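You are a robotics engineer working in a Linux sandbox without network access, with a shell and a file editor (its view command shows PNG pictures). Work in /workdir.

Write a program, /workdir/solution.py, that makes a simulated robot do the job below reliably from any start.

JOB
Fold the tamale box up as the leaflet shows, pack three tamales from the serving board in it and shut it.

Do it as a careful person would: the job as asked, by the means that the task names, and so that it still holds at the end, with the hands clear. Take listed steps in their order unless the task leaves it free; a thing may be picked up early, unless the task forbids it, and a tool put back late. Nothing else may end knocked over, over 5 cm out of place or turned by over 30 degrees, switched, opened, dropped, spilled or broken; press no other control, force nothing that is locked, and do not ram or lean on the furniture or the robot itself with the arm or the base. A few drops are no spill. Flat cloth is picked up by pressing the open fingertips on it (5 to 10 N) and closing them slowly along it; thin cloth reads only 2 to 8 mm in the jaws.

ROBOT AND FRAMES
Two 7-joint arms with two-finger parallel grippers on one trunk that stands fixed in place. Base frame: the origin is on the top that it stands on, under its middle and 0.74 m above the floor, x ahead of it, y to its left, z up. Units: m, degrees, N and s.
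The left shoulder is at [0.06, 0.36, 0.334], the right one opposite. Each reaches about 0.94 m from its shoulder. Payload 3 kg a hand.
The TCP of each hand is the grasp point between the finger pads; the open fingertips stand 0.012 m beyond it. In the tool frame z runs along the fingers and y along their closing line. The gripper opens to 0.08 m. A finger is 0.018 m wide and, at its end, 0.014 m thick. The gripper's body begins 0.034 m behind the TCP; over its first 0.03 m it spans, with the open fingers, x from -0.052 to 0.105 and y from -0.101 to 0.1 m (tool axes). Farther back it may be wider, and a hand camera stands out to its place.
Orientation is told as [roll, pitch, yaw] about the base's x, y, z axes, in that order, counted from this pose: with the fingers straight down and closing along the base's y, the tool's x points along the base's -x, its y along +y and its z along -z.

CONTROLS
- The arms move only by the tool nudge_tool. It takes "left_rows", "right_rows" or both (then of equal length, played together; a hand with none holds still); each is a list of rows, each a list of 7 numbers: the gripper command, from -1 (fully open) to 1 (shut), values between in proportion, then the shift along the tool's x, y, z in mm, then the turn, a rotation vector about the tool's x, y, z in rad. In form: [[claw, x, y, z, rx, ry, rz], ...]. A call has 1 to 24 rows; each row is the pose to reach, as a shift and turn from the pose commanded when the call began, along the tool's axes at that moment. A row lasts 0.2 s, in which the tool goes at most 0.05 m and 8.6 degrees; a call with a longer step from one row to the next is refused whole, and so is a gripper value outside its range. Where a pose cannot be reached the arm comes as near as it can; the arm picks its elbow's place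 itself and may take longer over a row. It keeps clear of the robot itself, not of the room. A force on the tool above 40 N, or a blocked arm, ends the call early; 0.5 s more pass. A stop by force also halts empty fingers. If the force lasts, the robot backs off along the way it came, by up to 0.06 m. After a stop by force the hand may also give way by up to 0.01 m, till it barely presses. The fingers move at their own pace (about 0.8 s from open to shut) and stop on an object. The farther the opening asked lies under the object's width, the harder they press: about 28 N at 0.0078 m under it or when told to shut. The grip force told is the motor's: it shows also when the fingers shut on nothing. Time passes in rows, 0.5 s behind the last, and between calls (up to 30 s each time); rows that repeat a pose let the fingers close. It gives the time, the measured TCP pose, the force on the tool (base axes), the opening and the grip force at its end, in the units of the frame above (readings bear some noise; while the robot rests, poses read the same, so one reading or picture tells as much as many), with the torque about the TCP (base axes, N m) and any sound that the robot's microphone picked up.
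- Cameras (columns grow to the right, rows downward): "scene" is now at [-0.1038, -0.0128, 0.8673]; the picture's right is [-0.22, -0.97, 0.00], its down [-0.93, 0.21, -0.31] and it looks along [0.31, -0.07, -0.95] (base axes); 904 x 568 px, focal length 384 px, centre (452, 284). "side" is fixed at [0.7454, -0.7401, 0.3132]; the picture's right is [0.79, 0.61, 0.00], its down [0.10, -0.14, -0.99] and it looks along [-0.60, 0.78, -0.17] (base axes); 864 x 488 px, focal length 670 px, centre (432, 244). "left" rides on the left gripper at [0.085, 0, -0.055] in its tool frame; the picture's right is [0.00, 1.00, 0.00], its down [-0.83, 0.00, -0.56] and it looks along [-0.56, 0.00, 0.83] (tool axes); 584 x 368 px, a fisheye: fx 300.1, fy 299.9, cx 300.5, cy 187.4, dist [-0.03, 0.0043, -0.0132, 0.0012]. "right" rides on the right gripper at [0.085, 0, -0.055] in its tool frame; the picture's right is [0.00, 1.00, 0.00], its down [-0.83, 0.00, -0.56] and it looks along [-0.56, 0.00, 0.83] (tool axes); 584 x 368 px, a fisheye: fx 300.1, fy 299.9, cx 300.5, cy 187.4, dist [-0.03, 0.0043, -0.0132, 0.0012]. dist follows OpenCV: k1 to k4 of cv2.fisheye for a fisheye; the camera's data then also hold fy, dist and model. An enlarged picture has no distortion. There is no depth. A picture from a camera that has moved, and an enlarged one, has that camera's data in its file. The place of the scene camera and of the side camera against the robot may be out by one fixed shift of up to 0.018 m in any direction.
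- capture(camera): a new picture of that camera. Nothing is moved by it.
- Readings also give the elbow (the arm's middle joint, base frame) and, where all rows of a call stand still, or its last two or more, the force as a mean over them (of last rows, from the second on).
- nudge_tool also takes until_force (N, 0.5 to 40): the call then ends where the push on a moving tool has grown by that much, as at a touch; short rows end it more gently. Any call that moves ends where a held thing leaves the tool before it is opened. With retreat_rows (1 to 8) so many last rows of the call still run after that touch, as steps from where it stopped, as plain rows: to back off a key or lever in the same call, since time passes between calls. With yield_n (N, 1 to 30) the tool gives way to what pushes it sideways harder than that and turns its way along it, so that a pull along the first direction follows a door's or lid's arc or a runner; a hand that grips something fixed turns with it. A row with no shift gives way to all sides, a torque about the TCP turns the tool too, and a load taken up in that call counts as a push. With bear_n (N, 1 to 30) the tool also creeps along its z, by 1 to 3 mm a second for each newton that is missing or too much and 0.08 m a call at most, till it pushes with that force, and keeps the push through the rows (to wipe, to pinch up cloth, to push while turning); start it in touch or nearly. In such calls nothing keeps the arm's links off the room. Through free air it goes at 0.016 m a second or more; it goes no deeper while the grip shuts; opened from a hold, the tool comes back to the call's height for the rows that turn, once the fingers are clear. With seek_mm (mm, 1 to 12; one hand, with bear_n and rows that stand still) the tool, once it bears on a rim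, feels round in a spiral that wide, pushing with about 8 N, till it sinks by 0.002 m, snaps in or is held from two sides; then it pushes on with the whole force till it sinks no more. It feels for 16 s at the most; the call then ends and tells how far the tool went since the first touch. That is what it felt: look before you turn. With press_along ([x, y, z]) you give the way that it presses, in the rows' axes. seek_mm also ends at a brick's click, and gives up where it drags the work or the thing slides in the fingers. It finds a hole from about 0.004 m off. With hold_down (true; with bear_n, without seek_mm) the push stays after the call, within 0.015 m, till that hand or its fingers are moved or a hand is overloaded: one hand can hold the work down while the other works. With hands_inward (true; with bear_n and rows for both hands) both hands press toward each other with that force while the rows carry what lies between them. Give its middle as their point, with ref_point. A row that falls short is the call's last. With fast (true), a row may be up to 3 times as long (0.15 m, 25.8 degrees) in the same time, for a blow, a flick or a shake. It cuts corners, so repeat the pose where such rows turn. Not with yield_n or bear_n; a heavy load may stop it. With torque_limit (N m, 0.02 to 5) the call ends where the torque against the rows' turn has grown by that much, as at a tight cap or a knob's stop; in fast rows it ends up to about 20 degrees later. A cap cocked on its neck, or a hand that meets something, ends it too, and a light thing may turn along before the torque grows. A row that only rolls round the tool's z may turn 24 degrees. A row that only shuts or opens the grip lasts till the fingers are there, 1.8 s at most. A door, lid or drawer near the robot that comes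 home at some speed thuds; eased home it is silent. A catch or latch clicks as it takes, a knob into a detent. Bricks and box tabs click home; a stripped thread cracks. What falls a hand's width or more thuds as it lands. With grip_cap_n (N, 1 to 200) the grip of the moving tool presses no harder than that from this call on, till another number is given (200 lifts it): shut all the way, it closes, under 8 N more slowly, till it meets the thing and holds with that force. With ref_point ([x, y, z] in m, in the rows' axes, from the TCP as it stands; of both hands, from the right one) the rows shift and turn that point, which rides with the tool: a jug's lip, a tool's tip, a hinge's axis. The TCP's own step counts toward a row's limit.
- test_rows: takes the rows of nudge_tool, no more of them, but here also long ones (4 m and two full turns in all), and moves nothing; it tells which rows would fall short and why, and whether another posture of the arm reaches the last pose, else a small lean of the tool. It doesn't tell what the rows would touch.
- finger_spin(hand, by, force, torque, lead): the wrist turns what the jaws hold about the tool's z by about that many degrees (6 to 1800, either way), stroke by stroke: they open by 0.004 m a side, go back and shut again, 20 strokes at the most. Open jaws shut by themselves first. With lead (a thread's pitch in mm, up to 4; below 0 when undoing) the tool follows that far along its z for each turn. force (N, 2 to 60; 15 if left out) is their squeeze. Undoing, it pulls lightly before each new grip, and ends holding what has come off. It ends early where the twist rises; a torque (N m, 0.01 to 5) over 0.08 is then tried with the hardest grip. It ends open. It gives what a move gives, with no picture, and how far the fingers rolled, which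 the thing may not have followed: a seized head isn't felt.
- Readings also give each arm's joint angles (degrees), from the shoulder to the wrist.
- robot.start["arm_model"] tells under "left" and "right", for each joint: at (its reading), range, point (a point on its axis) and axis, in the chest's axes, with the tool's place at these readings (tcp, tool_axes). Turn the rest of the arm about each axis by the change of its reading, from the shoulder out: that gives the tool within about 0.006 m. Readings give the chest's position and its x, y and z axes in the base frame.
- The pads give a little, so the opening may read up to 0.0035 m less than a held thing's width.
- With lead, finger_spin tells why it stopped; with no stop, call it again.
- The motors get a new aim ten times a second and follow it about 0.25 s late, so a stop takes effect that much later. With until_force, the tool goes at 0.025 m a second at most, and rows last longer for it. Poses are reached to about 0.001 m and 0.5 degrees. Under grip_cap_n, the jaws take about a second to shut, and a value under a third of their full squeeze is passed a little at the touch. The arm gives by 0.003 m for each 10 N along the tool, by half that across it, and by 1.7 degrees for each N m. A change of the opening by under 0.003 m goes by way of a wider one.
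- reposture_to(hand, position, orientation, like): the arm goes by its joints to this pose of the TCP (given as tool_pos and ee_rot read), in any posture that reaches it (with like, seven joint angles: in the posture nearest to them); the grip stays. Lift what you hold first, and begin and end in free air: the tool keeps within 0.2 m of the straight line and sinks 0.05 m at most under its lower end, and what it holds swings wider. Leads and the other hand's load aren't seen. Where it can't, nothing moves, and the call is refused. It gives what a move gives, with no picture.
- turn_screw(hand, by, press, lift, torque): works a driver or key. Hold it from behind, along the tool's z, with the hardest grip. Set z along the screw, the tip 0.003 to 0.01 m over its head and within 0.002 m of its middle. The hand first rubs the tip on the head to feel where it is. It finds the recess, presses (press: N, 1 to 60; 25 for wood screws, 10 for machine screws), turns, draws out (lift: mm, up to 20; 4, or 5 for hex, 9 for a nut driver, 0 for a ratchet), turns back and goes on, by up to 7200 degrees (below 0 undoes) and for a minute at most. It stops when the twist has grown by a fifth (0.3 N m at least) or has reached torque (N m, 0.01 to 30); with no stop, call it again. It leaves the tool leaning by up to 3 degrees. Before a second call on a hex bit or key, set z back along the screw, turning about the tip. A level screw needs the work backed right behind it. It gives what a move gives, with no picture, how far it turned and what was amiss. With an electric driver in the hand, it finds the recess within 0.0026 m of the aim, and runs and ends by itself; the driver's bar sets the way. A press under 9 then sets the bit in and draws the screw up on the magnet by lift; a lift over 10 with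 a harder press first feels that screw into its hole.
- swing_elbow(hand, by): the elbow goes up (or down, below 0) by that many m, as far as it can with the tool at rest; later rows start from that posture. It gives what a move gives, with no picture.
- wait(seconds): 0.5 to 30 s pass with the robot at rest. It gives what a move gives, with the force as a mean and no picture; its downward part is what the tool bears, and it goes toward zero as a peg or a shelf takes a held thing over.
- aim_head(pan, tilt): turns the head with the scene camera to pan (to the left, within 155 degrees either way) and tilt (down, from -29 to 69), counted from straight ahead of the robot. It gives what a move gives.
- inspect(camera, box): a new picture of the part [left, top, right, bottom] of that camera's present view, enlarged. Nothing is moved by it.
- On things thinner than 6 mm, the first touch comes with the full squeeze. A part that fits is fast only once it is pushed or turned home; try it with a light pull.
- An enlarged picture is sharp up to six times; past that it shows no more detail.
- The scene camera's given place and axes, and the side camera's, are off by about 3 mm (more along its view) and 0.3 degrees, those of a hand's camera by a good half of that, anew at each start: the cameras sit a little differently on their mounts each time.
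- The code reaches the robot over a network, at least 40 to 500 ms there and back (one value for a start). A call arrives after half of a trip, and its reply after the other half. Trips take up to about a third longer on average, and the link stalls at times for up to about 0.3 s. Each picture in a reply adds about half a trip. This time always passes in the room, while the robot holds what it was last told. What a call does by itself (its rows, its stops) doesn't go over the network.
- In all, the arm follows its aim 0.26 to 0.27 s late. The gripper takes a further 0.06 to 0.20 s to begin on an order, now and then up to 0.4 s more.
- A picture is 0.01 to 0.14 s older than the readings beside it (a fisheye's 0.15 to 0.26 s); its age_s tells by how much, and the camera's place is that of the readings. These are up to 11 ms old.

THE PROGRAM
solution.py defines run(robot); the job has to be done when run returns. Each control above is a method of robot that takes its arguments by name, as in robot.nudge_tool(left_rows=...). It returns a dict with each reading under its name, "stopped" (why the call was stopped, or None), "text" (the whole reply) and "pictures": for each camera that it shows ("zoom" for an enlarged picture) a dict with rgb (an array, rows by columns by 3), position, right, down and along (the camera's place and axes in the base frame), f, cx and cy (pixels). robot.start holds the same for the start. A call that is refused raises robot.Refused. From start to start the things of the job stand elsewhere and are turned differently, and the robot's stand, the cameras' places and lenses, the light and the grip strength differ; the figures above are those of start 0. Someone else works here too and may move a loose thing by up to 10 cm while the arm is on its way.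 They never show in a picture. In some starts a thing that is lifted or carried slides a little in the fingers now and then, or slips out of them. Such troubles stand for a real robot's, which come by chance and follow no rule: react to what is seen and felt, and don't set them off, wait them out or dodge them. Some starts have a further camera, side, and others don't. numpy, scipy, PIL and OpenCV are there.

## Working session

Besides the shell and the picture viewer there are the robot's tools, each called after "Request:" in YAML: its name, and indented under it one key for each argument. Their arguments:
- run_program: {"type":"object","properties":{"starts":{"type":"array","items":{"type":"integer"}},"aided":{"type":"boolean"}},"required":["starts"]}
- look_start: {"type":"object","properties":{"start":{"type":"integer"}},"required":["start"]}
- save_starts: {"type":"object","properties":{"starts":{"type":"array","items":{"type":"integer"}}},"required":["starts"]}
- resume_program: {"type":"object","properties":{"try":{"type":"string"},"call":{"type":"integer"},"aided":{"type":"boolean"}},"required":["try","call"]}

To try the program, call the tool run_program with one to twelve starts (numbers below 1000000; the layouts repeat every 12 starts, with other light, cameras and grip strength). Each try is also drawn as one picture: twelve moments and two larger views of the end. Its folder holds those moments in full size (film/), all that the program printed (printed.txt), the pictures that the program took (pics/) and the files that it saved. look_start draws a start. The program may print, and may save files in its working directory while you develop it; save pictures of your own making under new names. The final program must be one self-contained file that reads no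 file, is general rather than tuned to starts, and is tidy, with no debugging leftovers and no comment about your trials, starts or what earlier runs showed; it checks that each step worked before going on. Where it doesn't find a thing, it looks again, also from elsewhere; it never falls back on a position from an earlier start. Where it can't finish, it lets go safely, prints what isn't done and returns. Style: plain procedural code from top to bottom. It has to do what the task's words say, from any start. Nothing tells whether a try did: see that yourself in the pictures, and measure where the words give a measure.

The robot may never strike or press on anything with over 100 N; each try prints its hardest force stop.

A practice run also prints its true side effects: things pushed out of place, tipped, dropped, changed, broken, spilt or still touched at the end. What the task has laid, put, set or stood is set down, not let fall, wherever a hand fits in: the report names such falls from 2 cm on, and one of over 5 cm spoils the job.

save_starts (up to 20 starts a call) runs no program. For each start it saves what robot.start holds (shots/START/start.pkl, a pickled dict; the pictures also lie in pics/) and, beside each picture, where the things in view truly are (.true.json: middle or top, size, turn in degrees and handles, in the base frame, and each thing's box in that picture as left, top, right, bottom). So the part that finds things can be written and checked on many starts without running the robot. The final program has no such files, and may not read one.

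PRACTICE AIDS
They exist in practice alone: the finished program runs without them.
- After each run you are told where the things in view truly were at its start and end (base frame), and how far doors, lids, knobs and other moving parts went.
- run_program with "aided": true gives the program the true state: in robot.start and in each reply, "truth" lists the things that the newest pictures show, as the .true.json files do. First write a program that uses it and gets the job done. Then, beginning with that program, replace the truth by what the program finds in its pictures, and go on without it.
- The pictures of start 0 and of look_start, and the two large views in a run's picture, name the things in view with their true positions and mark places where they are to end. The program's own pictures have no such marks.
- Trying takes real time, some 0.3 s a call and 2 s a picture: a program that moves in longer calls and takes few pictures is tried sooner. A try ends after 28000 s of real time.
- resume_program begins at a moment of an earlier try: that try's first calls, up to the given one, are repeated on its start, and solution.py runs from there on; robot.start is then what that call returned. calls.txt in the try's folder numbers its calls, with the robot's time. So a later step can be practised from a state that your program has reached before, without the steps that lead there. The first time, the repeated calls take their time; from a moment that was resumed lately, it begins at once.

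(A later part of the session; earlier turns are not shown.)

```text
truly, parts that move: tamale box right front ear turns from 90 (shut) to 0 (open) degrees: -0 at the start, -0 to -0 on the way, 0 at the end; tamale box right side turns from 90 (shut) to 0 (open) degrees: -0 at the start, -0 to 84.8 on the way, 41.8 at the end; tamale box right back ear turns from 90 (shut) to 0 (open) degrees: 0 at the start, 0 to 0 on the way, 0 at the end; tamale box right lid wing turns from 90 (shut) to 0 (open) degrees: 0 at the start, 0 to 0 on the way, 0 at the end; tamale box inner wall turns from 90 (shut) to 0 (open) degrees: -0 at the start, -0 to -0 on the way, 0 at the end; tamale box wall top turns from 90 (shut) to 0 (open) degrees: -0 at the start, -0 to 0.1 on the way, 0.1 at the end; tamale box front wall turns from 90 (shut) to 0 (open) degrees: -0 at the start, -0 to -0 on the way, 0 at the end; tamale box left front ear turns from 90 (shut) to 0 (open) degrees: -0 at the start, -0 to -0 on the way, 0 at the end
 t=88 F=[-56.9 -4.5 3.1] e=[0.0 0.0 0.0] f=[-1.0 -7.5 15.0] q4,5=136,-60 in row 3 (right hand): the force on the tool passed its limit at 40 N (the reading | Fs=42 box=[167.0 115.0 8.0]
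    L q [-103, 41, 133, 151, -19, 72, 29] elbow [81, 531, 609]
    F q [34, 37, 40, 136, -60, 26, 103] elbow [230, -181, 547]
ABORTED

start 23: the program ran to its end; ended at 130 s after 69 calls; force stops 2, the hardest at 51 N; side effects: tamale box right side is still touched; picture: runs/082_start23/film.png
truly, at the start (base frame, m): tamale box middle [0.165, 0.16, 0.002], turned 21.0 degrees; tamale middle [0.154, -0.195, 0.022], turned 0.0 degrees; tamale box inside top [0.164, 0.161, 0.003], turned 21.0 degrees; tamale middle [0.236, -0.195, 0.022], turned -5.0 degrees; tamale middle [0.072, -0.195, 0.022], turned 5.0 degrees; tamale box right front ear middle [0.306, 0.105, 0.002], turned to -0.0 degrees (shut 90.0, open 0.0)
truly, at the end (base frame, m): tamale box middle [0.138, 0.112, 0.002], turned 12.0 degrees; tamale middle [0.154, -0.195, 0.022], turned 0.0 degrees; tamale box inside top [0.138, 0.114, 0.003], turned 12.0 degrees; tamale middle [0.236, -0.195, 0.022], turned -5.0 degrees; tamale middle [0.072, -0.195, 0.022], turned 5.0 degrees; tamale box right side middle [0.233, 0.132, 0.026], turned to 66.7 degrees (shut 90.0, open 0.0); tamale box right front ear middle [0.254, 0.034, 0.026], turned to 0.0 degrees (shut 90.0, open 0.0); tamale box front wall middle [0.159, 0.013, 0.002], turned to 0.3 degrees (shut 90.0, open 0.0); tamale box wall top middle [0.165, -0.016, 0.002], turned to 0.1 degrees (shut 90.0, open 0.0); tamale box right back ear middle [0.213, 0.23, 0.026], turned to 0.0 degrees (shut 90.0, open 0.0); tamale box inner wall middle [0.171, -0.045, 0.002], turned to 0.1 degrees (shut 90.0, open 0.0); tamale box back wall middle [0.118, 0.211, 0.002], turned to 0.0 degrees (shut 90.0, open 0.0); tamale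 box left side middle [0.028, 0.089, 0.002], turned to 0.1 degrees (shut 90.0, open 0.0); tamale box left front ear middle [0.048, -0.009, 0.002], turned to 0.0 degrees (shut 90.0, open 0.0); tamale box right lid wing middle [0.198, 0.328, 0.002], turned to 0.0 degrees (shut 90.0, open 0.0); tamale box left back ear middle [0.007, 0.187, 0.002], turned to 0.1 degrees (shut 90.0, open 0.0)
truly, parts that move: tamale box right front ear turns from 90 (shut) to 0 (open) degrees: -0 at the start, -0 to -0 on the way, 0 at the end; tamale box right back ear turns from 90 (shut) to 0 (open) degrees: 0 at the start, 0 to 0 on the way, 0 at the end; tamale box right side turns from 90 (shut) to 0 (open) degrees: -0 at the start, -0 to 82.5 on the way, 66.7 at the end; tamale box right lid wing turns from 90 (shut) to 0 (open) degrees: 0 at the start, 0 to 0 on the way, 0 at the end; tamale box inner wall turns from 90 (shut) to 0 (open) degrees: -0 at the start, -0 to 0.2 on the way, 0.1 at the end; tamale box wall top turns from 90 (shut) to 0 (open) degrees: -0 at the start, -0.2 to 0.1 on the way, 0.1 at the end; tamale box front wall turns from 90 (shut) to 0 (open) degrees: -0 at the start, -0 to 0.3 on the way, 0.3 at the end; tamale box left front ear turns from 90 (shut) to 0 (open) degrees: -0 at the start, -0 to -0 on the way, 0 at the end
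lean t=129 L=[81.6 -43.9 30.7] e=[0.0 0.0 0.0] f=[0.6 2.7 17.0] q4,5=159,-90 in row 6 (left hand): the force on the tool passed its limit at 51 N (the readings | Fs=66 box=[138.0 112.0 12.0]
    L q [-2, 17, 47, 159, -90, 24, 53] elbow [213, 307, 621]
    F q [-107, 38, 124, 161, -30, 58, 17] elbow [77, -535, 611]
ABORTED

start 31: the program ran to its end; ended at 741 s after 372 calls; force stops 0; side effects: none; picture: runs/082_start31/film.png
truly, at the start (base frame, m): tamale box middle [0.139, -0.133, 0.002], turned 174.0 degrees; tamale middle [0.146, 0.195, 0.022], turned -180.0 degrees; tamale box inside top [0.139, -0.135, 0.003], turned 174.0 degrees; tamale middle [0.228, 0.195, 0.022], turned -175.0 degrees; tamale middle [0.064, 0.195, 0.022], turned 175.0 degrees; box leaflet middle [0.466, -0.182, 0.133], turned -87.0 degrees; door lever middle [0.772, 0.612, 0.281], turned to -0.0 degrees (shut 0.0, open 40.0); tamale box left front ear middle [0.261, -0.045, 0.002], turned to -0.0 degrees (shut 90.0, open 0.0); tamale box left side middle [0.252, -0.144, 0.002], turned to -0.0 degrees (shut 90.0, open 0.0)
truly, at the end (base frame, m): tamale box middle [0.248, 0.06, 0.002], turned -176.0 degrees; tamale middle [0.305, 0.06, 0.013], turned -176.0 degrees; tamale box inside top [0.248, 0.058, 0.003], turned -176.0 degrees; tamale middle [0.191, 0.053, 0.013], turned -176.0 degrees; tamale middle [0.248, 0.057, 0.013], turned -176.0 degrees; tamale box left front ear middle [0.3, 0.135, 0.028], turned to 89.6 degrees (shut 90.0, open 0.0); tamale box wall top middle [0.243, 0.131, 0.055], turned to 83.6 degrees (shut 90.0, open 0.0); tamale box left lid wing middle [0.329, 0.062, 0.034], turned to 94.6 degrees (shut 90.0, open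 0.0); tamale box lid flap middle [0.244, 0.122, 0.033], turned to 87.4 degrees (shut 90.0, open 0.0); tamale box left side middle [0.335, 0.066, 0.028], turned to 89.4 degrees (shut 90.0, open 0.0); tamale box front wall middle [0.243, 0.134, 0.028], turned to 89.5 degrees (shut 90.0, open 0.0); tamale box inner wall middle [0.243, 0.127, 0.029], turned to 95.6 degrees (shut 90.0, open 0.0); tamale box lid middle [0.249, 0.053, 0.055], turned to 92.3 degrees (shut 90.0, open 0.0); tamale box right front ear middle [0.186, 0.126, 0.028], turned to 89.6 degrees (shut 90.0, open 0.0); tamale box left back ear middle [0.311, -0.007, 0.028], turned to 89.5 degrees (shut 90.0, open 0.0); tamale box back wall middle [0.254, -0.015, 0.028], turned to 87.6 degrees (shut 90.0, open 0.0)
truly, parts that move: door lever turns from 0 (shut) to 40 (open) degrees: -0 at the start, -0 to -0 on the way, -0 at the end; tamale box left front ear turns from 90 (shut) to 0 (open) degrees: -0 at the start, -0 to 127.2 on the way, 89.6 at the end; tamale box left side turns from 90 (shut) to 0 (open) degrees: -0 at the start, -0 to 115.8 on the way, 89.4 at the end; tamale box left lid wing turns from 90 (shut) to 0 (open) degrees: 0 at the start, 0 to 172 on the way, 94.6 at the end; tamale box left back ear turns from 90 (shut) to 0 (open) degrees: 0 at the start, 0 to 171.2 on the way, 89.5 at the end; tamale box inner wall turns from 90 (shut) to 0 (open) degrees: -0 at the start, -7 to 106.7 on the way, 95.6 at the end; tamale box wall top turns from 90 (shut) to 0 (open) degrees: -0 at the start, -0 to 98.1 on the way, 83.6 at the end; tamale box front wall turns from 90 (shut) to 0 (open) degrees: -0 at the start, -4.5 to 90.6 on the way, 89.5 at the end
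LOCATE back=88 Fbe=90 Fwg=95 lid=92 lidflap=87 box=[248.0 -60.0 -4.0]
```

```bash
cd /workdir; ls; wc -l dev/*.py; cat dev/base.py
```

```text
dev
pics
runs
shots
solution.py
start0
   142 dev/base.py
    16 dev/e1.py
    23 dev/e10.py
     9 dev/e11.py
    46 dev/e12.py
    29 dev/e13.py
     9 dev/e14.py
    13 dev/e15.py
    11 dev/e16.py
    14 dev/e17.py
    11 dev/e18.py
    23 dev/e19.py
    36 dev/e2.py
    22 dev/e20.py
    20 dev/e21.py
    30 dev/e22.py
    18 dev/e23.py
    24 dev/e24.py
    14 dev/e25.py
     5 dev/e26.py
    14 dev/e27.py
     4 dev/e28.py
    19 dev/e29.py
    33 dev/e3.py
     3 dev/e30.py
     6 dev/e31.py
     7 dev/e32.py
     4 dev/e33.py
     3 dev/e34.py
     3 dev/e35.py
     3 dev/e36.py
     4 dev/e37.py
     3 dev/e38.py
     3 dev/e39.py
    16 dev/e4.py
    18 dev/e40.py
    31 dev/e41.py
    29 dev/e5.py
     6 dev/e6.py
    13 dev/e7.py
    21 dev/e8.py
    26 dev/e9.py
    77 dev/kin.py
    53 dev/lib0.py
    27 dev/lib1.py
     4 dev/m.py
   106 dev/mock.py
    11 dev/mont.py
   140 dev/ops.py
    50 dev/ops_old.py
   100 dev/ops_old2.py
    66 dev/opt.py
    10 dev/r1.py
    16 dev/r2.py
    33 dev/s1.py
     8 dev/s2.py
    46 dev/s3.py
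    19 dev/s4.py
    24 dev/s5.py
    74 dev/s6.py
    18 dev/util.py
   210 dev/x.py
  1876 total
import numpy as np, cv2, time, re
from scipy.spatial.transform import Rotation as Rot
DOWN = np.diag([-1.0, 1.0, -1.0])
X, Y, Z = np.eye(3)
OPEN, SHUT = -1.0, 1.0
class S: pass
class Abort(Exception): pass
def rot(axis, deg): return Rot.from_rotvec(np.asarray(axis, float) * np.radians(deg)).as_matrix()
def cs(a): return np.cos(np.radians(a)), np.sin(np.radians(a))
def claw(w): return float(np.clip(1 - w / 40, -1, 1))
def reading(h, name): return S.last[S.arm[h] + '_' + name]
def measured(h):
    R = S.M @ Rot.from_euler('xyz', reading(h, 'ee_rot'), degrees=True).as_matrix() @ DOWN @ S.M
    return 1000 * S.M @ reading(h, 'tool_pos'), R
def force(h):
    f = S.last.get(S.arm[h] + '_mean force', reading(h, 'wrist_force'))
    return rot(Z, -S.box[2]) @ S.M @ f
def begin(robot, m):
    S.robot = robot; S.last = robot.start; S.m = m; S.M = np.diag([1.0, m, 1.0])
    S.arm = {'L': 'left', 'F': 'right'} if m > 0 else {'L': 'right', 'F': 'left'}
    S.cmd = {h: measured(h) for h in 'LF'}
    S.grip = {h: claw(1000 * reading(h, 'opening')) for h in 'LF'}
    S.box = np.zeros(3); S.model = getattr(S, 'model', None) or robot.start.get('arm_model') or __import__('pickle').load(open('/workdir/shots/0/start.pkl', 'rb'))['arm_model']
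def pose(x, y, z, yaw=0, lx=0, ly=0, frame=(0, 0, 0)):
    F = rot(Z, frame[2])
    R = F @ rot(Y, lx) @ rot(X, -ly) @ rot(Z, yaw) @ DOWN
    return F @ [x, y, z] + [frame[0], frame[1], 0] - 12 * R[:, 2], R
S.up = S.pitch = 0
def at(x, y, z, yaw=0, lx=0, ly=0):
    p, R = pose(x, y, z, yaw, lx, ly); F = rot(Z, S.box[2]) @ rot(X, S.pitch)
    return F @ p + [S.box[0], S.box[1], S.up], F @ R
def tip(h, p=None):
    p, R = p or measured(h)
    return rot(X, -S.pitch) @ rot(Z, -S.box[2]) @ (p + 12 * R[:, 2] - [S.box[0], S.box[1], S.up])
def shifted(p, x=0, y=0, z=0): return p[0] + rot(Z, S.box[2]) @ [x, y, z], p[1]
def between(a, b, t):
    return a[0] + (b[0] - a[0]) * t, a[1] @ Rot.from_rotvec(Rot.from_matrix(a[1].T @ b[1]).as_rotvec() * t).as_matrix()
def row(base, p, g):
    turn = S.m * S.M @ Rot.from_matrix(base[1].T @ p[1]).as_rotvec()
    return [float(v) for v in (g, *(S.M @ base[1].T @ (p[0] - base[0])), *turn)]
def steps(paths, step, turn):
    """The paths cut into rows: a list of {hand: (place, axes, claw)}."""
    rows = []; now = {h: (*S.cmd[h], S.grip[h]) for h in paths}
    for goals in zip(*paths.values()):
        goals = {h: (*goal, now[h][2])[:3] for h, goal in zip(paths, goals)}
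        count = max(max(np.linalg.norm(goals[h][0] - now[h][0]) / step, np.degrees(Rot.from_matrix(now[h][1].T @ goals[h][1]).magnitude()) / turn) for h in paths)
        count = max(1, int(np.ceil(count - 1e-6)))
        rows += [{h: (*between(now[h], goals[h], (k + 1) / count), goals[h][2]) for h in paths} for k in range(count)]
        now = goals
    return rows
def play(rows, tag, **kw):
    """Returns the rows that are left after a stop."""
    done = 0
    for part in np.array_split(np.arange(len(rows)), -(-len(rows) // 24)):
        S.last = S.robot.nudge_tool(**{S.arm[h] + '_rows': [row(S.cmd[h], rows[i][h][:2], rows[i][h][2]) for i in part] for h in rows[0]}, **kw)
        short = [k for k in S.last if 'out of reach' in k]
        if short: print('   SHORT', tag, [(k[:5], S.last[k][:150]) for k in short])
        if S.last['stopped'] or short:
            k = re.search(r'row (\d+)', S.last['stopped'] or '')
            left = rows[part[0] + max(0, min(int(k.group(1)), len(part)) - (1 if 'held thing' in S.last['stopped'] else 3)):] if k else rows[part[-1]:]
            for h in 'LF' if S.last['stopped'] else rows[0]: S.cmd[h] = measured(h)
            for h in rows[0]: S.grip[h] = left[0][h][2]
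            return left
        for h, (p, R, g) in rows[part[-1]].items(): S.cmd[h], S.grip[h] = (p, R), g
    return []
def move(step=40, turn=8.0, settle=0, tag='', L=None, F=None, gentle=False, **kw):
    paths = {h: p for h, p in (('L', L), ('F', F)) if p}; aims = {h: (*S.cmd[h], S.grip[h]) for h in 'LF'}
    rows = steps(paths, step, turn); rows += rows[-1:] * settle
    for k in range(14):
        rows = play(rows, tag, **kw)
        if not rows or gentle or 'until_force' in kw: break
        why = S.last['stopped'] or ''
        if not ('held thing left' in why and k < 13 or k < 3 and step <= 10 and 'passed its limit' in why):
            show(tag, paths); posture('L'); posture('F'); S.fails = getattr(S, 'fails', 0) + 1
            if S.fails > getattr(S, 'allow', 0): raise Abort()
            return S.last
        print('   STOP', tag, S.last['stopped'][8:100], len(rows))
        rows = [{**aims, **r} for r in rows]; rows = steps({h: [rows[0][h]] for h in 'LF'}, *((step, turn) if 'held thing' in why else (2, 2))) + rows[1:] + rows[-1:]
    if 'bear_n' in kw:
        for h in paths: S.cmd[h] = measured(h)
    show(tag, paths)
    return S.last
def grip(h, g, settle=1, **kw): return move(**{h: [(*S.cmd[h], g)]}, settle=settle, **kw)
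# ---- practice helpers
def r1(v): return '[' + ' '.join(f'{x:.1f}' for x in v) + ']'
def things(): return {t['name'].replace('tamale box ', ''): t for t in S.last.get('truth', [])}
def hinges():
    near, far = ('left', 'right') if S.m > 0 else ('right', 'left')
    out = []
    for k, v in sorted(things().items()):
        if 'now' in v and abs(v['now']) > 1.5 and not any(w in k for w in getattr(S, 'quiet', ())):
            k = k.replace(near, 'N').replace(far, 'F').replace('front ear', 'fe').replace('back ear', 'be').replace('lid wing', 'wg').replace('side', 's').replace(' wall', '').replace('wall ', '').replace(' ', '')
            out.append(f"{k}={v['now']:.0f}")
    for k in ('box leaflet', 'serving board'):
        if k in things():
            c = 1000 * np.array(things()[k]['centre']); S.seen = getattr(S, 'seen', {})
            if np.abs(c - S.seen.setdefault(k, c)).max() > 1.5: out.append(f'MOVED {k} {r1(c - S.seen[k])}'); S.seen[k] = c
    b = things().get('tamale box')
    if b: out.append(f"box={r1(truepose())}" + (f" tilt={b['tilt']}" if b['tilt'] else ''))
    return ' '.join(out)
def truepose():
    b = things()['tamale box']
    yaw = b['yaw'] if S.m > 0 else 180 - b['yaw']
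    return np.array([1000 * b['centre'][0], 1000 * S.m * b['centre'][1], (yaw + 180) % 360 - 180])
def show(tag, hands):
    st = S.last['stopped'] or ''
    if getattr(S, 'verbose', 0):
        for h in hands: print(f"   {h} {[int(v) for v in measured(h)[0]]} q", [int(v) for v in reading(h, 'joint angles')])
    if (not tag or tag in ('swing', 'park')) and not st:
        text = hinges()
        if 'MOVED' in text: print('   ', S.last['t'], text)
        return
    s = f"{tag} t={S.last['t']:.0f}"
    for h in hands: s += f" {h}={r1(tip(h))} e={r1(tip(h) - tip(h, S.cmd[h]))} f={r1(force(h))} q4,5={int(reading(h, 'joint angles')[3])},{int(reading(h, 'joint angles')[4])}"
    print(s, 'touch' if 'as much as was asked' in st else st[8:90], '|', hinges())
def snap(*cams):
    for c in cams:
        try: S.last = {**S.last, 'truth': S.robot.capture(camera=c).get('truth', [])}
        except S.robot.Refused: pass
    print('   SNAP', hinges())
def reach(h, poses):
    r = S.robot.test_rows(**{S.arm[h] + '_rows': [row(S.cmd[h], p, S.grip[h]) for p in poses]})
    return r['text'][:170]
def aided_begin(robot):
    b = [t for t in robot.start['truth'] if t['name'] == 'tamale box'][0]
    begin(robot, 1 if abs(b['yaw']) < 90 else -1)
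    S.box = truepose(); hinges()
def press(h, p, newtons, tag=''):
    move(**{h: [shifted(p, z=10)]}, settle=2)
    move(**{h: [shifted(p, z=-newtons / 3.3)]}, step=2.5, settle=3, tag=tag)
import re
def first_short(h, via, poses):
    t = S.robot.test_rows(**{S.arm[h] + '_rows': [row(S.cmd[h], p, S.grip[h]) for p in via + poses]})['text']
    m = re.search(r'fall short: row ([\d, ]+) \(row \d+: ([^;]*)', t)
    if not m: return len(poses), ''
    k = [int(v) for v in m.group(1).split(',')]
    return k[0] - 1 - len(via), m.group(2).replace("the arm would meet the robot's ", '').replace(' at its end (1 is at the shoulder)', '').replace('joint ', 'j')
def posture(h): print('   ', h, 'q', [int(v) for v in reading(h, 'joint angles')], 'elbow', [int(v) for v in 1000 * S.M @ reading(h, 'elbow')])
def run(robot):
    try: main(robot)
    except Abort: snap('side'); print('ABORTED')
    except robot.Refused as e: print('REFUSED', e)
```

```bash
cd /workdir; cat dev/ops.py
```

```text
from scipy.optimize import least_squares
def chain(h, q):
    """Tool place, tool axes and the points on the joints' axes at these joint angles."""
    m = S.model['left' if h == 'L' else 'right']; R = np.eye(3); t = np.array([0, 0, 334.0]); points = []
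    for p, a, d in zip(1000 * np.array(m['point']), m['axis'], q - np.array(m['at'])):
        points.append(R @ p + t); R = R @ rot(a / np.linalg.norm(a), d); t = points[-1] - R @ p
    return R @ m['tcp'] * 1000 + t, R @ np.array(m['tool_axes']).T, points
def elbow_out(h, points):
    """How far the elbow stands off the upright plane through shoulder and wrist, in degrees, away from the mast."""
    line = points[5] - points[1]; line /= np.linalg.norm(line); arm = points[3] - points[1]
    return np.degrees(np.arctan2(arm @ np.cross(Z, line) * (1 if h == 'L' else -1), arm @ (Z - line * line[2])))
def joints_for(h, goal, out):
    side = 1 if h == 'L' else -1; p, R = goal
    def miss(q):
        a, B, points = chain(h, q)
        return np.r_[a - p, 200 * Rot.from_matrix(B @ R.T).as_rotvec(), elbow_out(h, points) - out]
    azimuth = np.degrees(np.arctan2(360 - side * p[1], p[0] - 60))
    yaw = (side * np.degrees(np.arctan2(-R[1, 0], -R[0, 0])) + 250) % 360 - 250
    q = least_squares(miss, [azimuth - 2 * out, 15 + abs(out) / 2, 2 * out, 150, -out, 30, azimuth + yaw + out], xtol=1e-5, max_nfev=60).x
    twin = np.r_[q[0] % 360 - 180, -q[1], q[2] % 360 - 180, q[3:]]
    return min(q, twin, key=lambda v: (np.abs(v[[0, 2]]).max() > 162, v[1] < 0))
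def go(h, goal, out, tag=''):
    p, R = goal; like = np.array(out, float) if np.ndim(out) else joints_for(h, goal, out)
    for k in range(2):
        try:
            S.last = S.robot.reposture_to(hand=S.arm[h], position=list(S.M @ p / 1000), like=list(like),
                                          orientation=list(Rot.from_matrix(S.M @ R @ S.M @ DOWN).as_euler('xyz', degrees=True)))
            break
        except S.robot.Refused:
            print('   REFUSED', h, [int(v) for v in reading(h, 'joint angles')], [int(v) for v in like])
            if k == 0: move(**{h: [goal]}, step=25, turn=6, settle=1)
    S.cmd[h] = goal; show(tag, h)
    if S.last['stopped']: raise Abort()
    miss = np.abs(like - reading(h, 'joint angles')).max()
    if miss > 15: print('   POSTURE', [int(v) for v in like], [int(v) for v in reading(h, 'joint angles')])
def locate():
    S.last = S.robot.wait(seconds=0.5); S.box = truepose()
def lift(h, dz=60):
    move(**{h: [shifted(S.cmd[h], z=z) for z in (2.5, 5, 7.5, 10, 14, 20, dz)]}, step=20)
PARK = {'L': (350, 170, 320, -60), 'F': (330, -170, 220, 45)}
def park(*hands, via=()):
    move(**{h: list(via) + [pose(*PARK[h])] for h in hands}, settle=1, tag='park')
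def spot(x, y):
    """The place on the flat blank (box frame) nearest to a place on the table."""
    p = (rot(Z, -S.box[2]) @ [x - S.box[0], y - S.box[1], 0])[:2]
    return min((np.clip(p, lo, hi) for lo, hi in (([-100, -65], [100, 65]), ([-50, -125], [50, 200]))), key=lambda q: np.hypot(*(q - p)))
def slide(goal, x, y, yaw):
    start = S.box
    move(F=[(*at(x, y, 75, yaw), OPEN), at(x, y, 13, yaw)], step=25, settle=2)
    move(F=[at(x, y, 0, yaw)], step=2.5, settle=3, tag='press')
    move(F=[pose(x, y, 0, yaw, frame=start + t * (goal - start)) for t in np.linspace(0, 1, 5)[1:]], step=4.5, turn=3, settle=2, tag='slide')
    lift('F', 75); locate()
def fetch(goal):
    for k in range(5):
        miss = np.array(goal) - S.box
        if np.hypot(*miss[:2]) < 9 and abs(miss[2]) < 4: return
        slide(S.box + 1.1 * miss, *spot(170, 70), 20 - S.box[2] - miss[2] / 2)
def against(point, normals, yaw, lx=0, ly=0):
    """Pose whose shut fingertips touch the planes through a point (box frame)."""
    R = pose(0, 0, 0, yaw, lx, ly)[1]; point = np.array(point, float)
    for n in normals:
        v = -R.T @ n
        point = point + n * (5.5 * abs(v[0]) + 14 * abs(v[1]) - 3.5 * v[2] + 3.5 * np.hypot(v[0], v[2]))
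    return at(*point, yaw, lx, ly)
def other(h): return 'F' if h == 'L' else 'L'
def rest_on(h, x, y, *hand):
    move(**{h: [against([x, y, 12], [Z], *hand)]}, step=25, settle=2)
    move(**{h: [against([x, y, 2], [Z], *hand)]}, step=2.5, settle=1)
def bear(h, newtons=23):
    for k in range(3):
        miss = newtons - force(h)[2]
        if abs(miss) < 3 or (k and hasattr(S, 'mock')): break
        move(**{h: [shifted(S.cmd[h], z=-np.clip(miss / 3, -3, 7.5))]}, step=2.5, settle=3, tag='bear')
def raise_flap(h, hinge, u, width, hand0, hand1, push, final=92, over=0, far=None):
    go = lambda path, **kw: move(**{h: path}, **kw)
    hinge = np.array([*hinge, 0.0]); hand0 = np.array(hand0, float); hand1 = np.array(hand1, float)
    edge = lambda out, z: against(hinge + u * out + Z * z, [u, Z], *(hand0 + (hand1 - hand0) * np.clip(1 - out / (width - 6), 0, 1)))
    height = lambda: (tip(h) - tip(h, edge(width, 0)))[2]
    go([edge(width + 5, 12)], step=18, settle=1)
    go([edge(width + 5, 3)], step=3, settle=2)
    offset = height() - 3
    go([edge(width + 5, -0.6 - offset)], step=0.6, settle=2, tag='land', gentle=True)
    bear(other(h))
    low = 0.7 - min(offset, 1.0) * 0.5
    out = width - push / 3
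    go([edge(width + 5, low), edge(width + 5, low), edge(out, low)], step=1.0, settle=3, tag='push')
    for k in range(3):
        miss = push - u @ force(h)
        if miss < 1.5 or hasattr(S, 'mock'): break
        out -= min(miss / 2.2, 4)
        go([edge(out, low)], step=1.2, settle=2, tag='push')
    off = 0 if hasattr(S, 'mock') else u @ (tip(h) - tip(h, edge(width, 0))) + 0.5
    S.box[:2] += (rot(Z, S.box[2]) @ u * off)[:2]; out -= off
    arc = lambda a: edge(out - width * (1 - cs(a)[0]) - a / 18, low + (width - 4) * cs(a)[1])
    go([arc(a) for a in np.arange(3, 58, 3)], settle=1, tag='arc')
    go([edge(width * 0.9, width * 0.85), edge(width + 3, width * 0.55), edge(width + 3, 6)], step=6, settle=1, tag='drop')
    face = lambda a: edge(0.55 * width / np.tan(np.radians(a)), 0.55 * width)
    go([edge(width * 0.88, 7), edge(width * 0.72, width * 0.385), edge(width * 0.5, width * 0.52), face(75), face(final)], step=4, settle=2, tag='up')
    if over:
        def lie(a, r=width - 15):
            c, n = cs(a); return against(hinge + u * (r * c + 1.5 * n) + Z * (1.5 + r * n - 1.5 * c), [u * n - Z * c], *hand1)
        go([lie(a, width - 15 + (far or 0) * t) for t, a in zip(np.linspace(0, 1, 5), np.linspace(128, over, 5))], step=2.5, settle=2, tag='over')
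        if far is not None: go([shifted(S.cmd[h], z=-4)], step=1.5, settle=2, tag='flat')
        go([lie(a) for a in (140, 120, 100, 80, 65)] + [edge(0.5 * width, width + 25)], step=8, settle=1, tag='back'); return
    go([edge(0.2 * width, 0.62 * width), edge(0.75 * width, width), edge(0.8 * width, width + 25)], step=8, settle=1, tag='back')
S.ly = 0
def wall_pose(s, y, r, lean, yaw, out=0, ly=0):
    ly = ly + S.ly
    c, n = cs(lean)
    return at(s * (86.5 + out - r * n), y, 1.5 + r * c, yaw, -s * lean, ly)
def pinch(h, s, y, yaw, psi, lean=0, out=8, width=64, r=20, enter=None, via=(0, 0, 0)):
    enter = y if enter is None else enter
    grip(h, claw(width), 0); go(h, shifted(wall_pose(s, enter, 80, lean, yaw, out, -8), *via), psi)
    if any(via): move(**{h: [wall_pose(s, enter, 70, lean, yaw, out, 0)]}, step=14)
    move(**{h: [wall_pose(s, enter, r + 8, lean, yaw, out, -4), wall_pose(s, y, r, lean, yaw, out)]}, step=14, settle=1)
    move(**{h: [(*wall_pose(s, y, r, lean, yaw, out * (1 - t)), claw(width * (1 - t))) for t in np.linspace(0, 1, 8)[1:]]}, step=10, settle=4, tag='pinch')
    S.hold = (h, s, y, yaw, r); S.lean = lean
def tilt(lean):
    h, s, y, yaw, r = S.hold
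    move(**{h: [wall_pose(s, y, r, a, yaw) for a in np.linspace(S.lean, lean, 8)[1:]]}, settle=2, tag='lean'); S.lean = lean
def carry(goal, lean=None):
    h, s, y, yaw, r = S.hold; start = np.r_[S.box, S.up, S.pitch]; path = []; lean = S.lean if lean is None else lean; goal = (*goal, 0, 0)[:5]
    for t in np.linspace(0, 1, 7)[1:]:
        now = start + t * (np.array(goal) - start); S.box, S.up, S.pitch = now[:3], now[3], now[4]; path.append(wall_pose(s, y, r, S.lean + t * (lean - S.lean), yaw))
    move(**{h: path}, step=10, turn=4, settle=2, tag='carry'); S.lean = lean
def release():
    h, s, y, yaw, r = S.hold
    move(**{h: [(*wall_pose(s, y, r, S.lean, yaw, 10 * t), claw(60 * t)) for t in (0.25, 0.5, 0.75, 1)]}, settle=2)
    move(**{h: [wall_pose(s, y, 85, S.lean, yaw, 10)]}, step=15, tag='release')
def fold_ear(h, s, e, start, hand, out, final=112, width=40):
    def post(x, y, z):
        p, R = at(s * x, e * y, z, *hand); across = rot(Z, S.box[2]) @ X
        return p - s * np.sign(R[:, 1] @ across) * R[:, 1] * (width / 2 + 7), R
    arc = lambda a: post(86.5 - min(42, 57 - a / 8) * cs(a)[1], 71 + min(42, 57 - a / 8) * cs(a)[0], 18 + min(a, 90) / 5)
    grip(h, claw(width), 0); go(h, post(start, 108, 90), out); move(**{h: [post(start, 108, 14)]}, step=15)
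    move(**{h: [arc(a) for a in np.arange(0, 61, 15)]}, step=6, tag='ear60')
    move(**{h: [arc(a) for a in np.linspace(75, final, 7)]}, step=7, settle=2, tag='earmax')
    move(**{h: [arc(a) for a in np.linspace(final, final * 0.55 - 25, 5)[1:]] + [shifted(arc(final * 0.55 - 35), z=65)]}, step=14, tag='earoff'); record('ear', 'LF')
def resume(robot, m, grips):
    begin(robot, m); S.grip = grips; locate(); hinges()
```

```bash
cd /workdir; cat dev/s1.py dev/s2.py dev/s3.py
```

```text
ASIDE = {'L': (335, 190, 270, -20, 15), 'F': (335, -230, 190, 30, 12)}
def aside(h): go(h, pose(*ASIDE[h]), 30, 'aside')
def survey():
    move(**{h: [(np.r_[S.cmd[h][0][:2], 345], S.cmd[h][1])] for h in 'LF'})
    move(L=[pose(470, 380, 340, -60)], F=[pose(400, -300, 330, 40)], settle=1); record('L1', 'SL')
    move(F=[pose(300, -150, 320, 90)], settle=1); record('F1', 'F')
    move(F=[pose(330, 20, 320, 170)], settle=1); record('F2', 'F')
    edge = leaflet()
    if edge is not None:
        middle, along = edge; out = np.array([along[1], -along[0]])
        foot = min((middle + along * (y - middle[1]) / along[1])[0] for y in (60, 260)); push = min(43, 372 - foot); print('FOOT', foot)
        if push > 6:
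            frame = (*middle, np.degrees(np.arctan2(out[1], out[0]))); finger = lambda x, z: pose(x, 0, z, 0, -20, 0, frame)
            move(F=[pose(300, 40, 260, 60), (*finger(-30, 110), OPEN), finger(-20, 18)], step=25, settle=1, tag='near')
            move(F=[finger(push - 1, 18)], step=4, settle=2, tag='shove'); move(F=[finger(push - 25, 22), finger(push - 40, 110), pose(300, 40, 240, 20)], step=25, tag='shoved')
    move(F=[pose(330, -260, 300, 30)])
    move(L=[pose(360, 60, 340, -170)], settle=1); record('L2', 'L')
    move(L=[pose(330, 20, 300, -20), pose(280, 0, 130, -20)], tag='pre'); go('L', pose(280, 20, 130, -20, 10), 25); aside('L')
def sides(foot):
    move(F=[pose(250, -60, 200, 20), pose(170, 70, 100, 20)], tag='pre'); go('F', pose(170, 70, 100, 20), 20); locate()
    fetch([min(165, foot - 185), 115, 10])
    grip('F', OPEN, 0); go('F', at(-55, -5, 60, 15), 25)
    rest_on('F', -55, -5, 15)
    grip('L', SHUT, 0); go('L', at(165, 5, 100, 0, 15), 37)
    raise_flap('L', (86.5, 5), X, 52, (0, 0, 0), (0, 28, 0), 14, 85)
    aside('L'); lift('F', 90); aside('F'); locate()
    pinch('L', 1, -45, -90, 20, 0, 14, 72, 16); tilt(26)
    carry([min(227, foot - 125), 135, 11]); release(); aside('L'); locate()
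    grip('F', SHUT, 0); go('F', at(-143, -15, 80, 0, 15), 30); move(F=[at(-153, -15, 30, 0, 15)], tag='come')
    grip('L', claw(36), 0); go('L', at(70, -10, 90, -30, 10), 35)
    rest_on('L', 58, -10, -30)
    raise_flap('F', (-86.5, -15), -X, 52, (0, 15, 0), (0, -4, 0), 14, 118, 155)
    go('F', pose(130, 0, 110, 30, 15), 20); aside('F'); lift('L', 25); move(L=[at(65, -35, 95, -45, 12)]); locate()
def ears(foot):
    pinch('L', 1, 48, -90, 4, 10, 6, 72, 22, -40)
    carry([foot - 170, 88, -3], 0)
    fold_ear('F', 1, -1, 114, (93, -13, -12), 20)
    carry([foot - 142, 150, 16], 8)
    fold_ear('F', -1, -1, 132, (93, -8, -12), 8)
    go('F', at(-20, -150, 100, 45, -5, -5), 10)
    carry([foot - 143, 132, 16], 0)
def P(x, y, z, w=0, lx=0, ly=0, yaw=0):
    """Pose that has the outer corner of the finger on the box's side at a point."""
    p, R = at(x, y, z, yaw, lx, ly); return p - R[:, 1] * (w / 2 + 14), R, claw(w)
def front_up(x, push=5):
    go('F', P(x, -196, 60)[:2], 10); record('front')
    move(F=[P(x, -196, 12)], step=18, settle=1); move(F=[P(x, -196, 3)], step=3, settle=2)
    offset = tip('F')[2] - 3
    move(F=[P(x, -196, -0.6 - offset)], step=0.6, settle=2, tag='land', gentle=True)
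    low = 0.7 - min(offset, 1.0) * 0.5; y = -183 + push / 3
    move(F=[P(x, -196, low), P(x, -196, low), P(x, y, low)], step=1.0, settle=3, tag='push')
    for k in range(3):
        miss = push + force('F')[1]
        if miss < 1 or hasattr(S, 'mock'): break
        y += min(miss / 2, 3); move(F=[P(x, y, low)], step=1.0, settle=2, tag='push')
    curl = lambda a: P(x, y + 109 - 51.5 * cs(a)[0] - 7 * cs(1.85 * a)[0] - 50.5 * cs(2.6 * a)[0] + a / 8, low + 51.5 * cs(a)[1] + 7 * cs(1.85 * a)[1] + 49 * cs(2.6 * a)[1])
    move(F=[curl(a) for a in np.arange(1, 14.5, 1)], settle=1, tag='arc')
    move(F=[P(x, -150, 52), P(x, -130, 55)], step=4, settle=1, tag='B')
def J(x, y, z, w, lx=0, ly=0):
    """Pose that has the inner corner of the outer finger at a point."""
    p, R = at(x, y, z, 0, lx, ly); return p + R[:, 1] * w / 2, R, claw(w)
def front_second(x):
    move(F=[P(x, -160, 56), P(x, -190, 55), J(x, -190, 55, 72), J(x, -184, 14, 66)], step=10, settle=1, tag='drop')
    move(F=[J(x, -125.5 - 57 * cs(a)[0] - 1.5, 57 * cs(a)[1] - 18, 57 * cs(a)[0] * 1.2) for a in np.arange(35, 91, 5)], step=6, settle=4, tag='pinch')
    print(reading('F', 'opening'))
    hold = lambda a: (*at(x, -75.5 - 51.5 * cs(a)[0], 39 + 51.5 * cs(a)[1]), SHUT)
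    for a0 in (0, 45): move(F=[hold(a) for a in np.arange(a0 + 5, a0 + 46, 5)], step=6, settle=2, tag='lift')
    move(F=[J(x, -85, 90, 25), J(x, -105, 90, 45), J(x, -130, 95, 70), J(x, -150, 120, 70), P(x, -160, 115), P(x, -160, 50)], step=12, settle=1, tag='round'); record('round', 'LF')
def roll(x0, x):
    for p in ((x0, -100, 52, 0, 0, -6), (x0 * 0.5 + x * 0.5, -74, 62, 12, -3, -12), (x, -54, 68, 28, -7, -15), (x, -36, 66, 32, -7, -15), (x, -24, 58, 42, -7, -15), (x, -22, 44, 43, -7, -12), (x, -26, 32, 38, -7, -8),
              (x, -32, 22, 31, -7, -4), (x, -42, 21.5, 21, -7, 0)):
        move(F=[P(*p)], step=4, settle=2, tag=f'r{p[1]},{p[2]}')
def heard():
    for line in S.last['text'].split('\n'):
        if 'sound' in line or 'click' in line or 'heard' in line: print('      ', line)
def seat(x=-45):
    clicks = 0
    for k in range(4):
        move(F=[P(x, -42, 22, 21, -7), P(x, -48, 24 + k, 15, -7), P(x, -53, 24.5 + k, 9, -7)], step=2, settle=1, gentle=True)
        grip('F', SHUT, 3, tag='shut', gentle=True); w = 1000 * reading('F', 'opening'); print('OPENING', w)
        if w < 10.8 or hasattr(S, 'mock'):
            grip('F', claw(6), 3, tag='light', gentle=True); print('OPENING', reading('F', 'opening'), reading('F', 'grasp_force'))
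            move(F=[(*P(x, -53, 3, 9, -7)[:2], claw(6))], step=1.5, settle=2, tag='down', until_force=30); clicks += S.last.get('heard', '').count('click')
        print('CLICKS', clicks)
        move(F=[(*P(x, -53, 20, 9, -7)[:2], claw(20)), P(x, -38, 22, 28, -7)], step=4, tag='open', gentle=True); clicks += S.last.get('heard', '').count('click')
        if clicks >= 2 or hasattr(S, 'mock'): break
    lift('F', 70); record('seated', 'LF')
```

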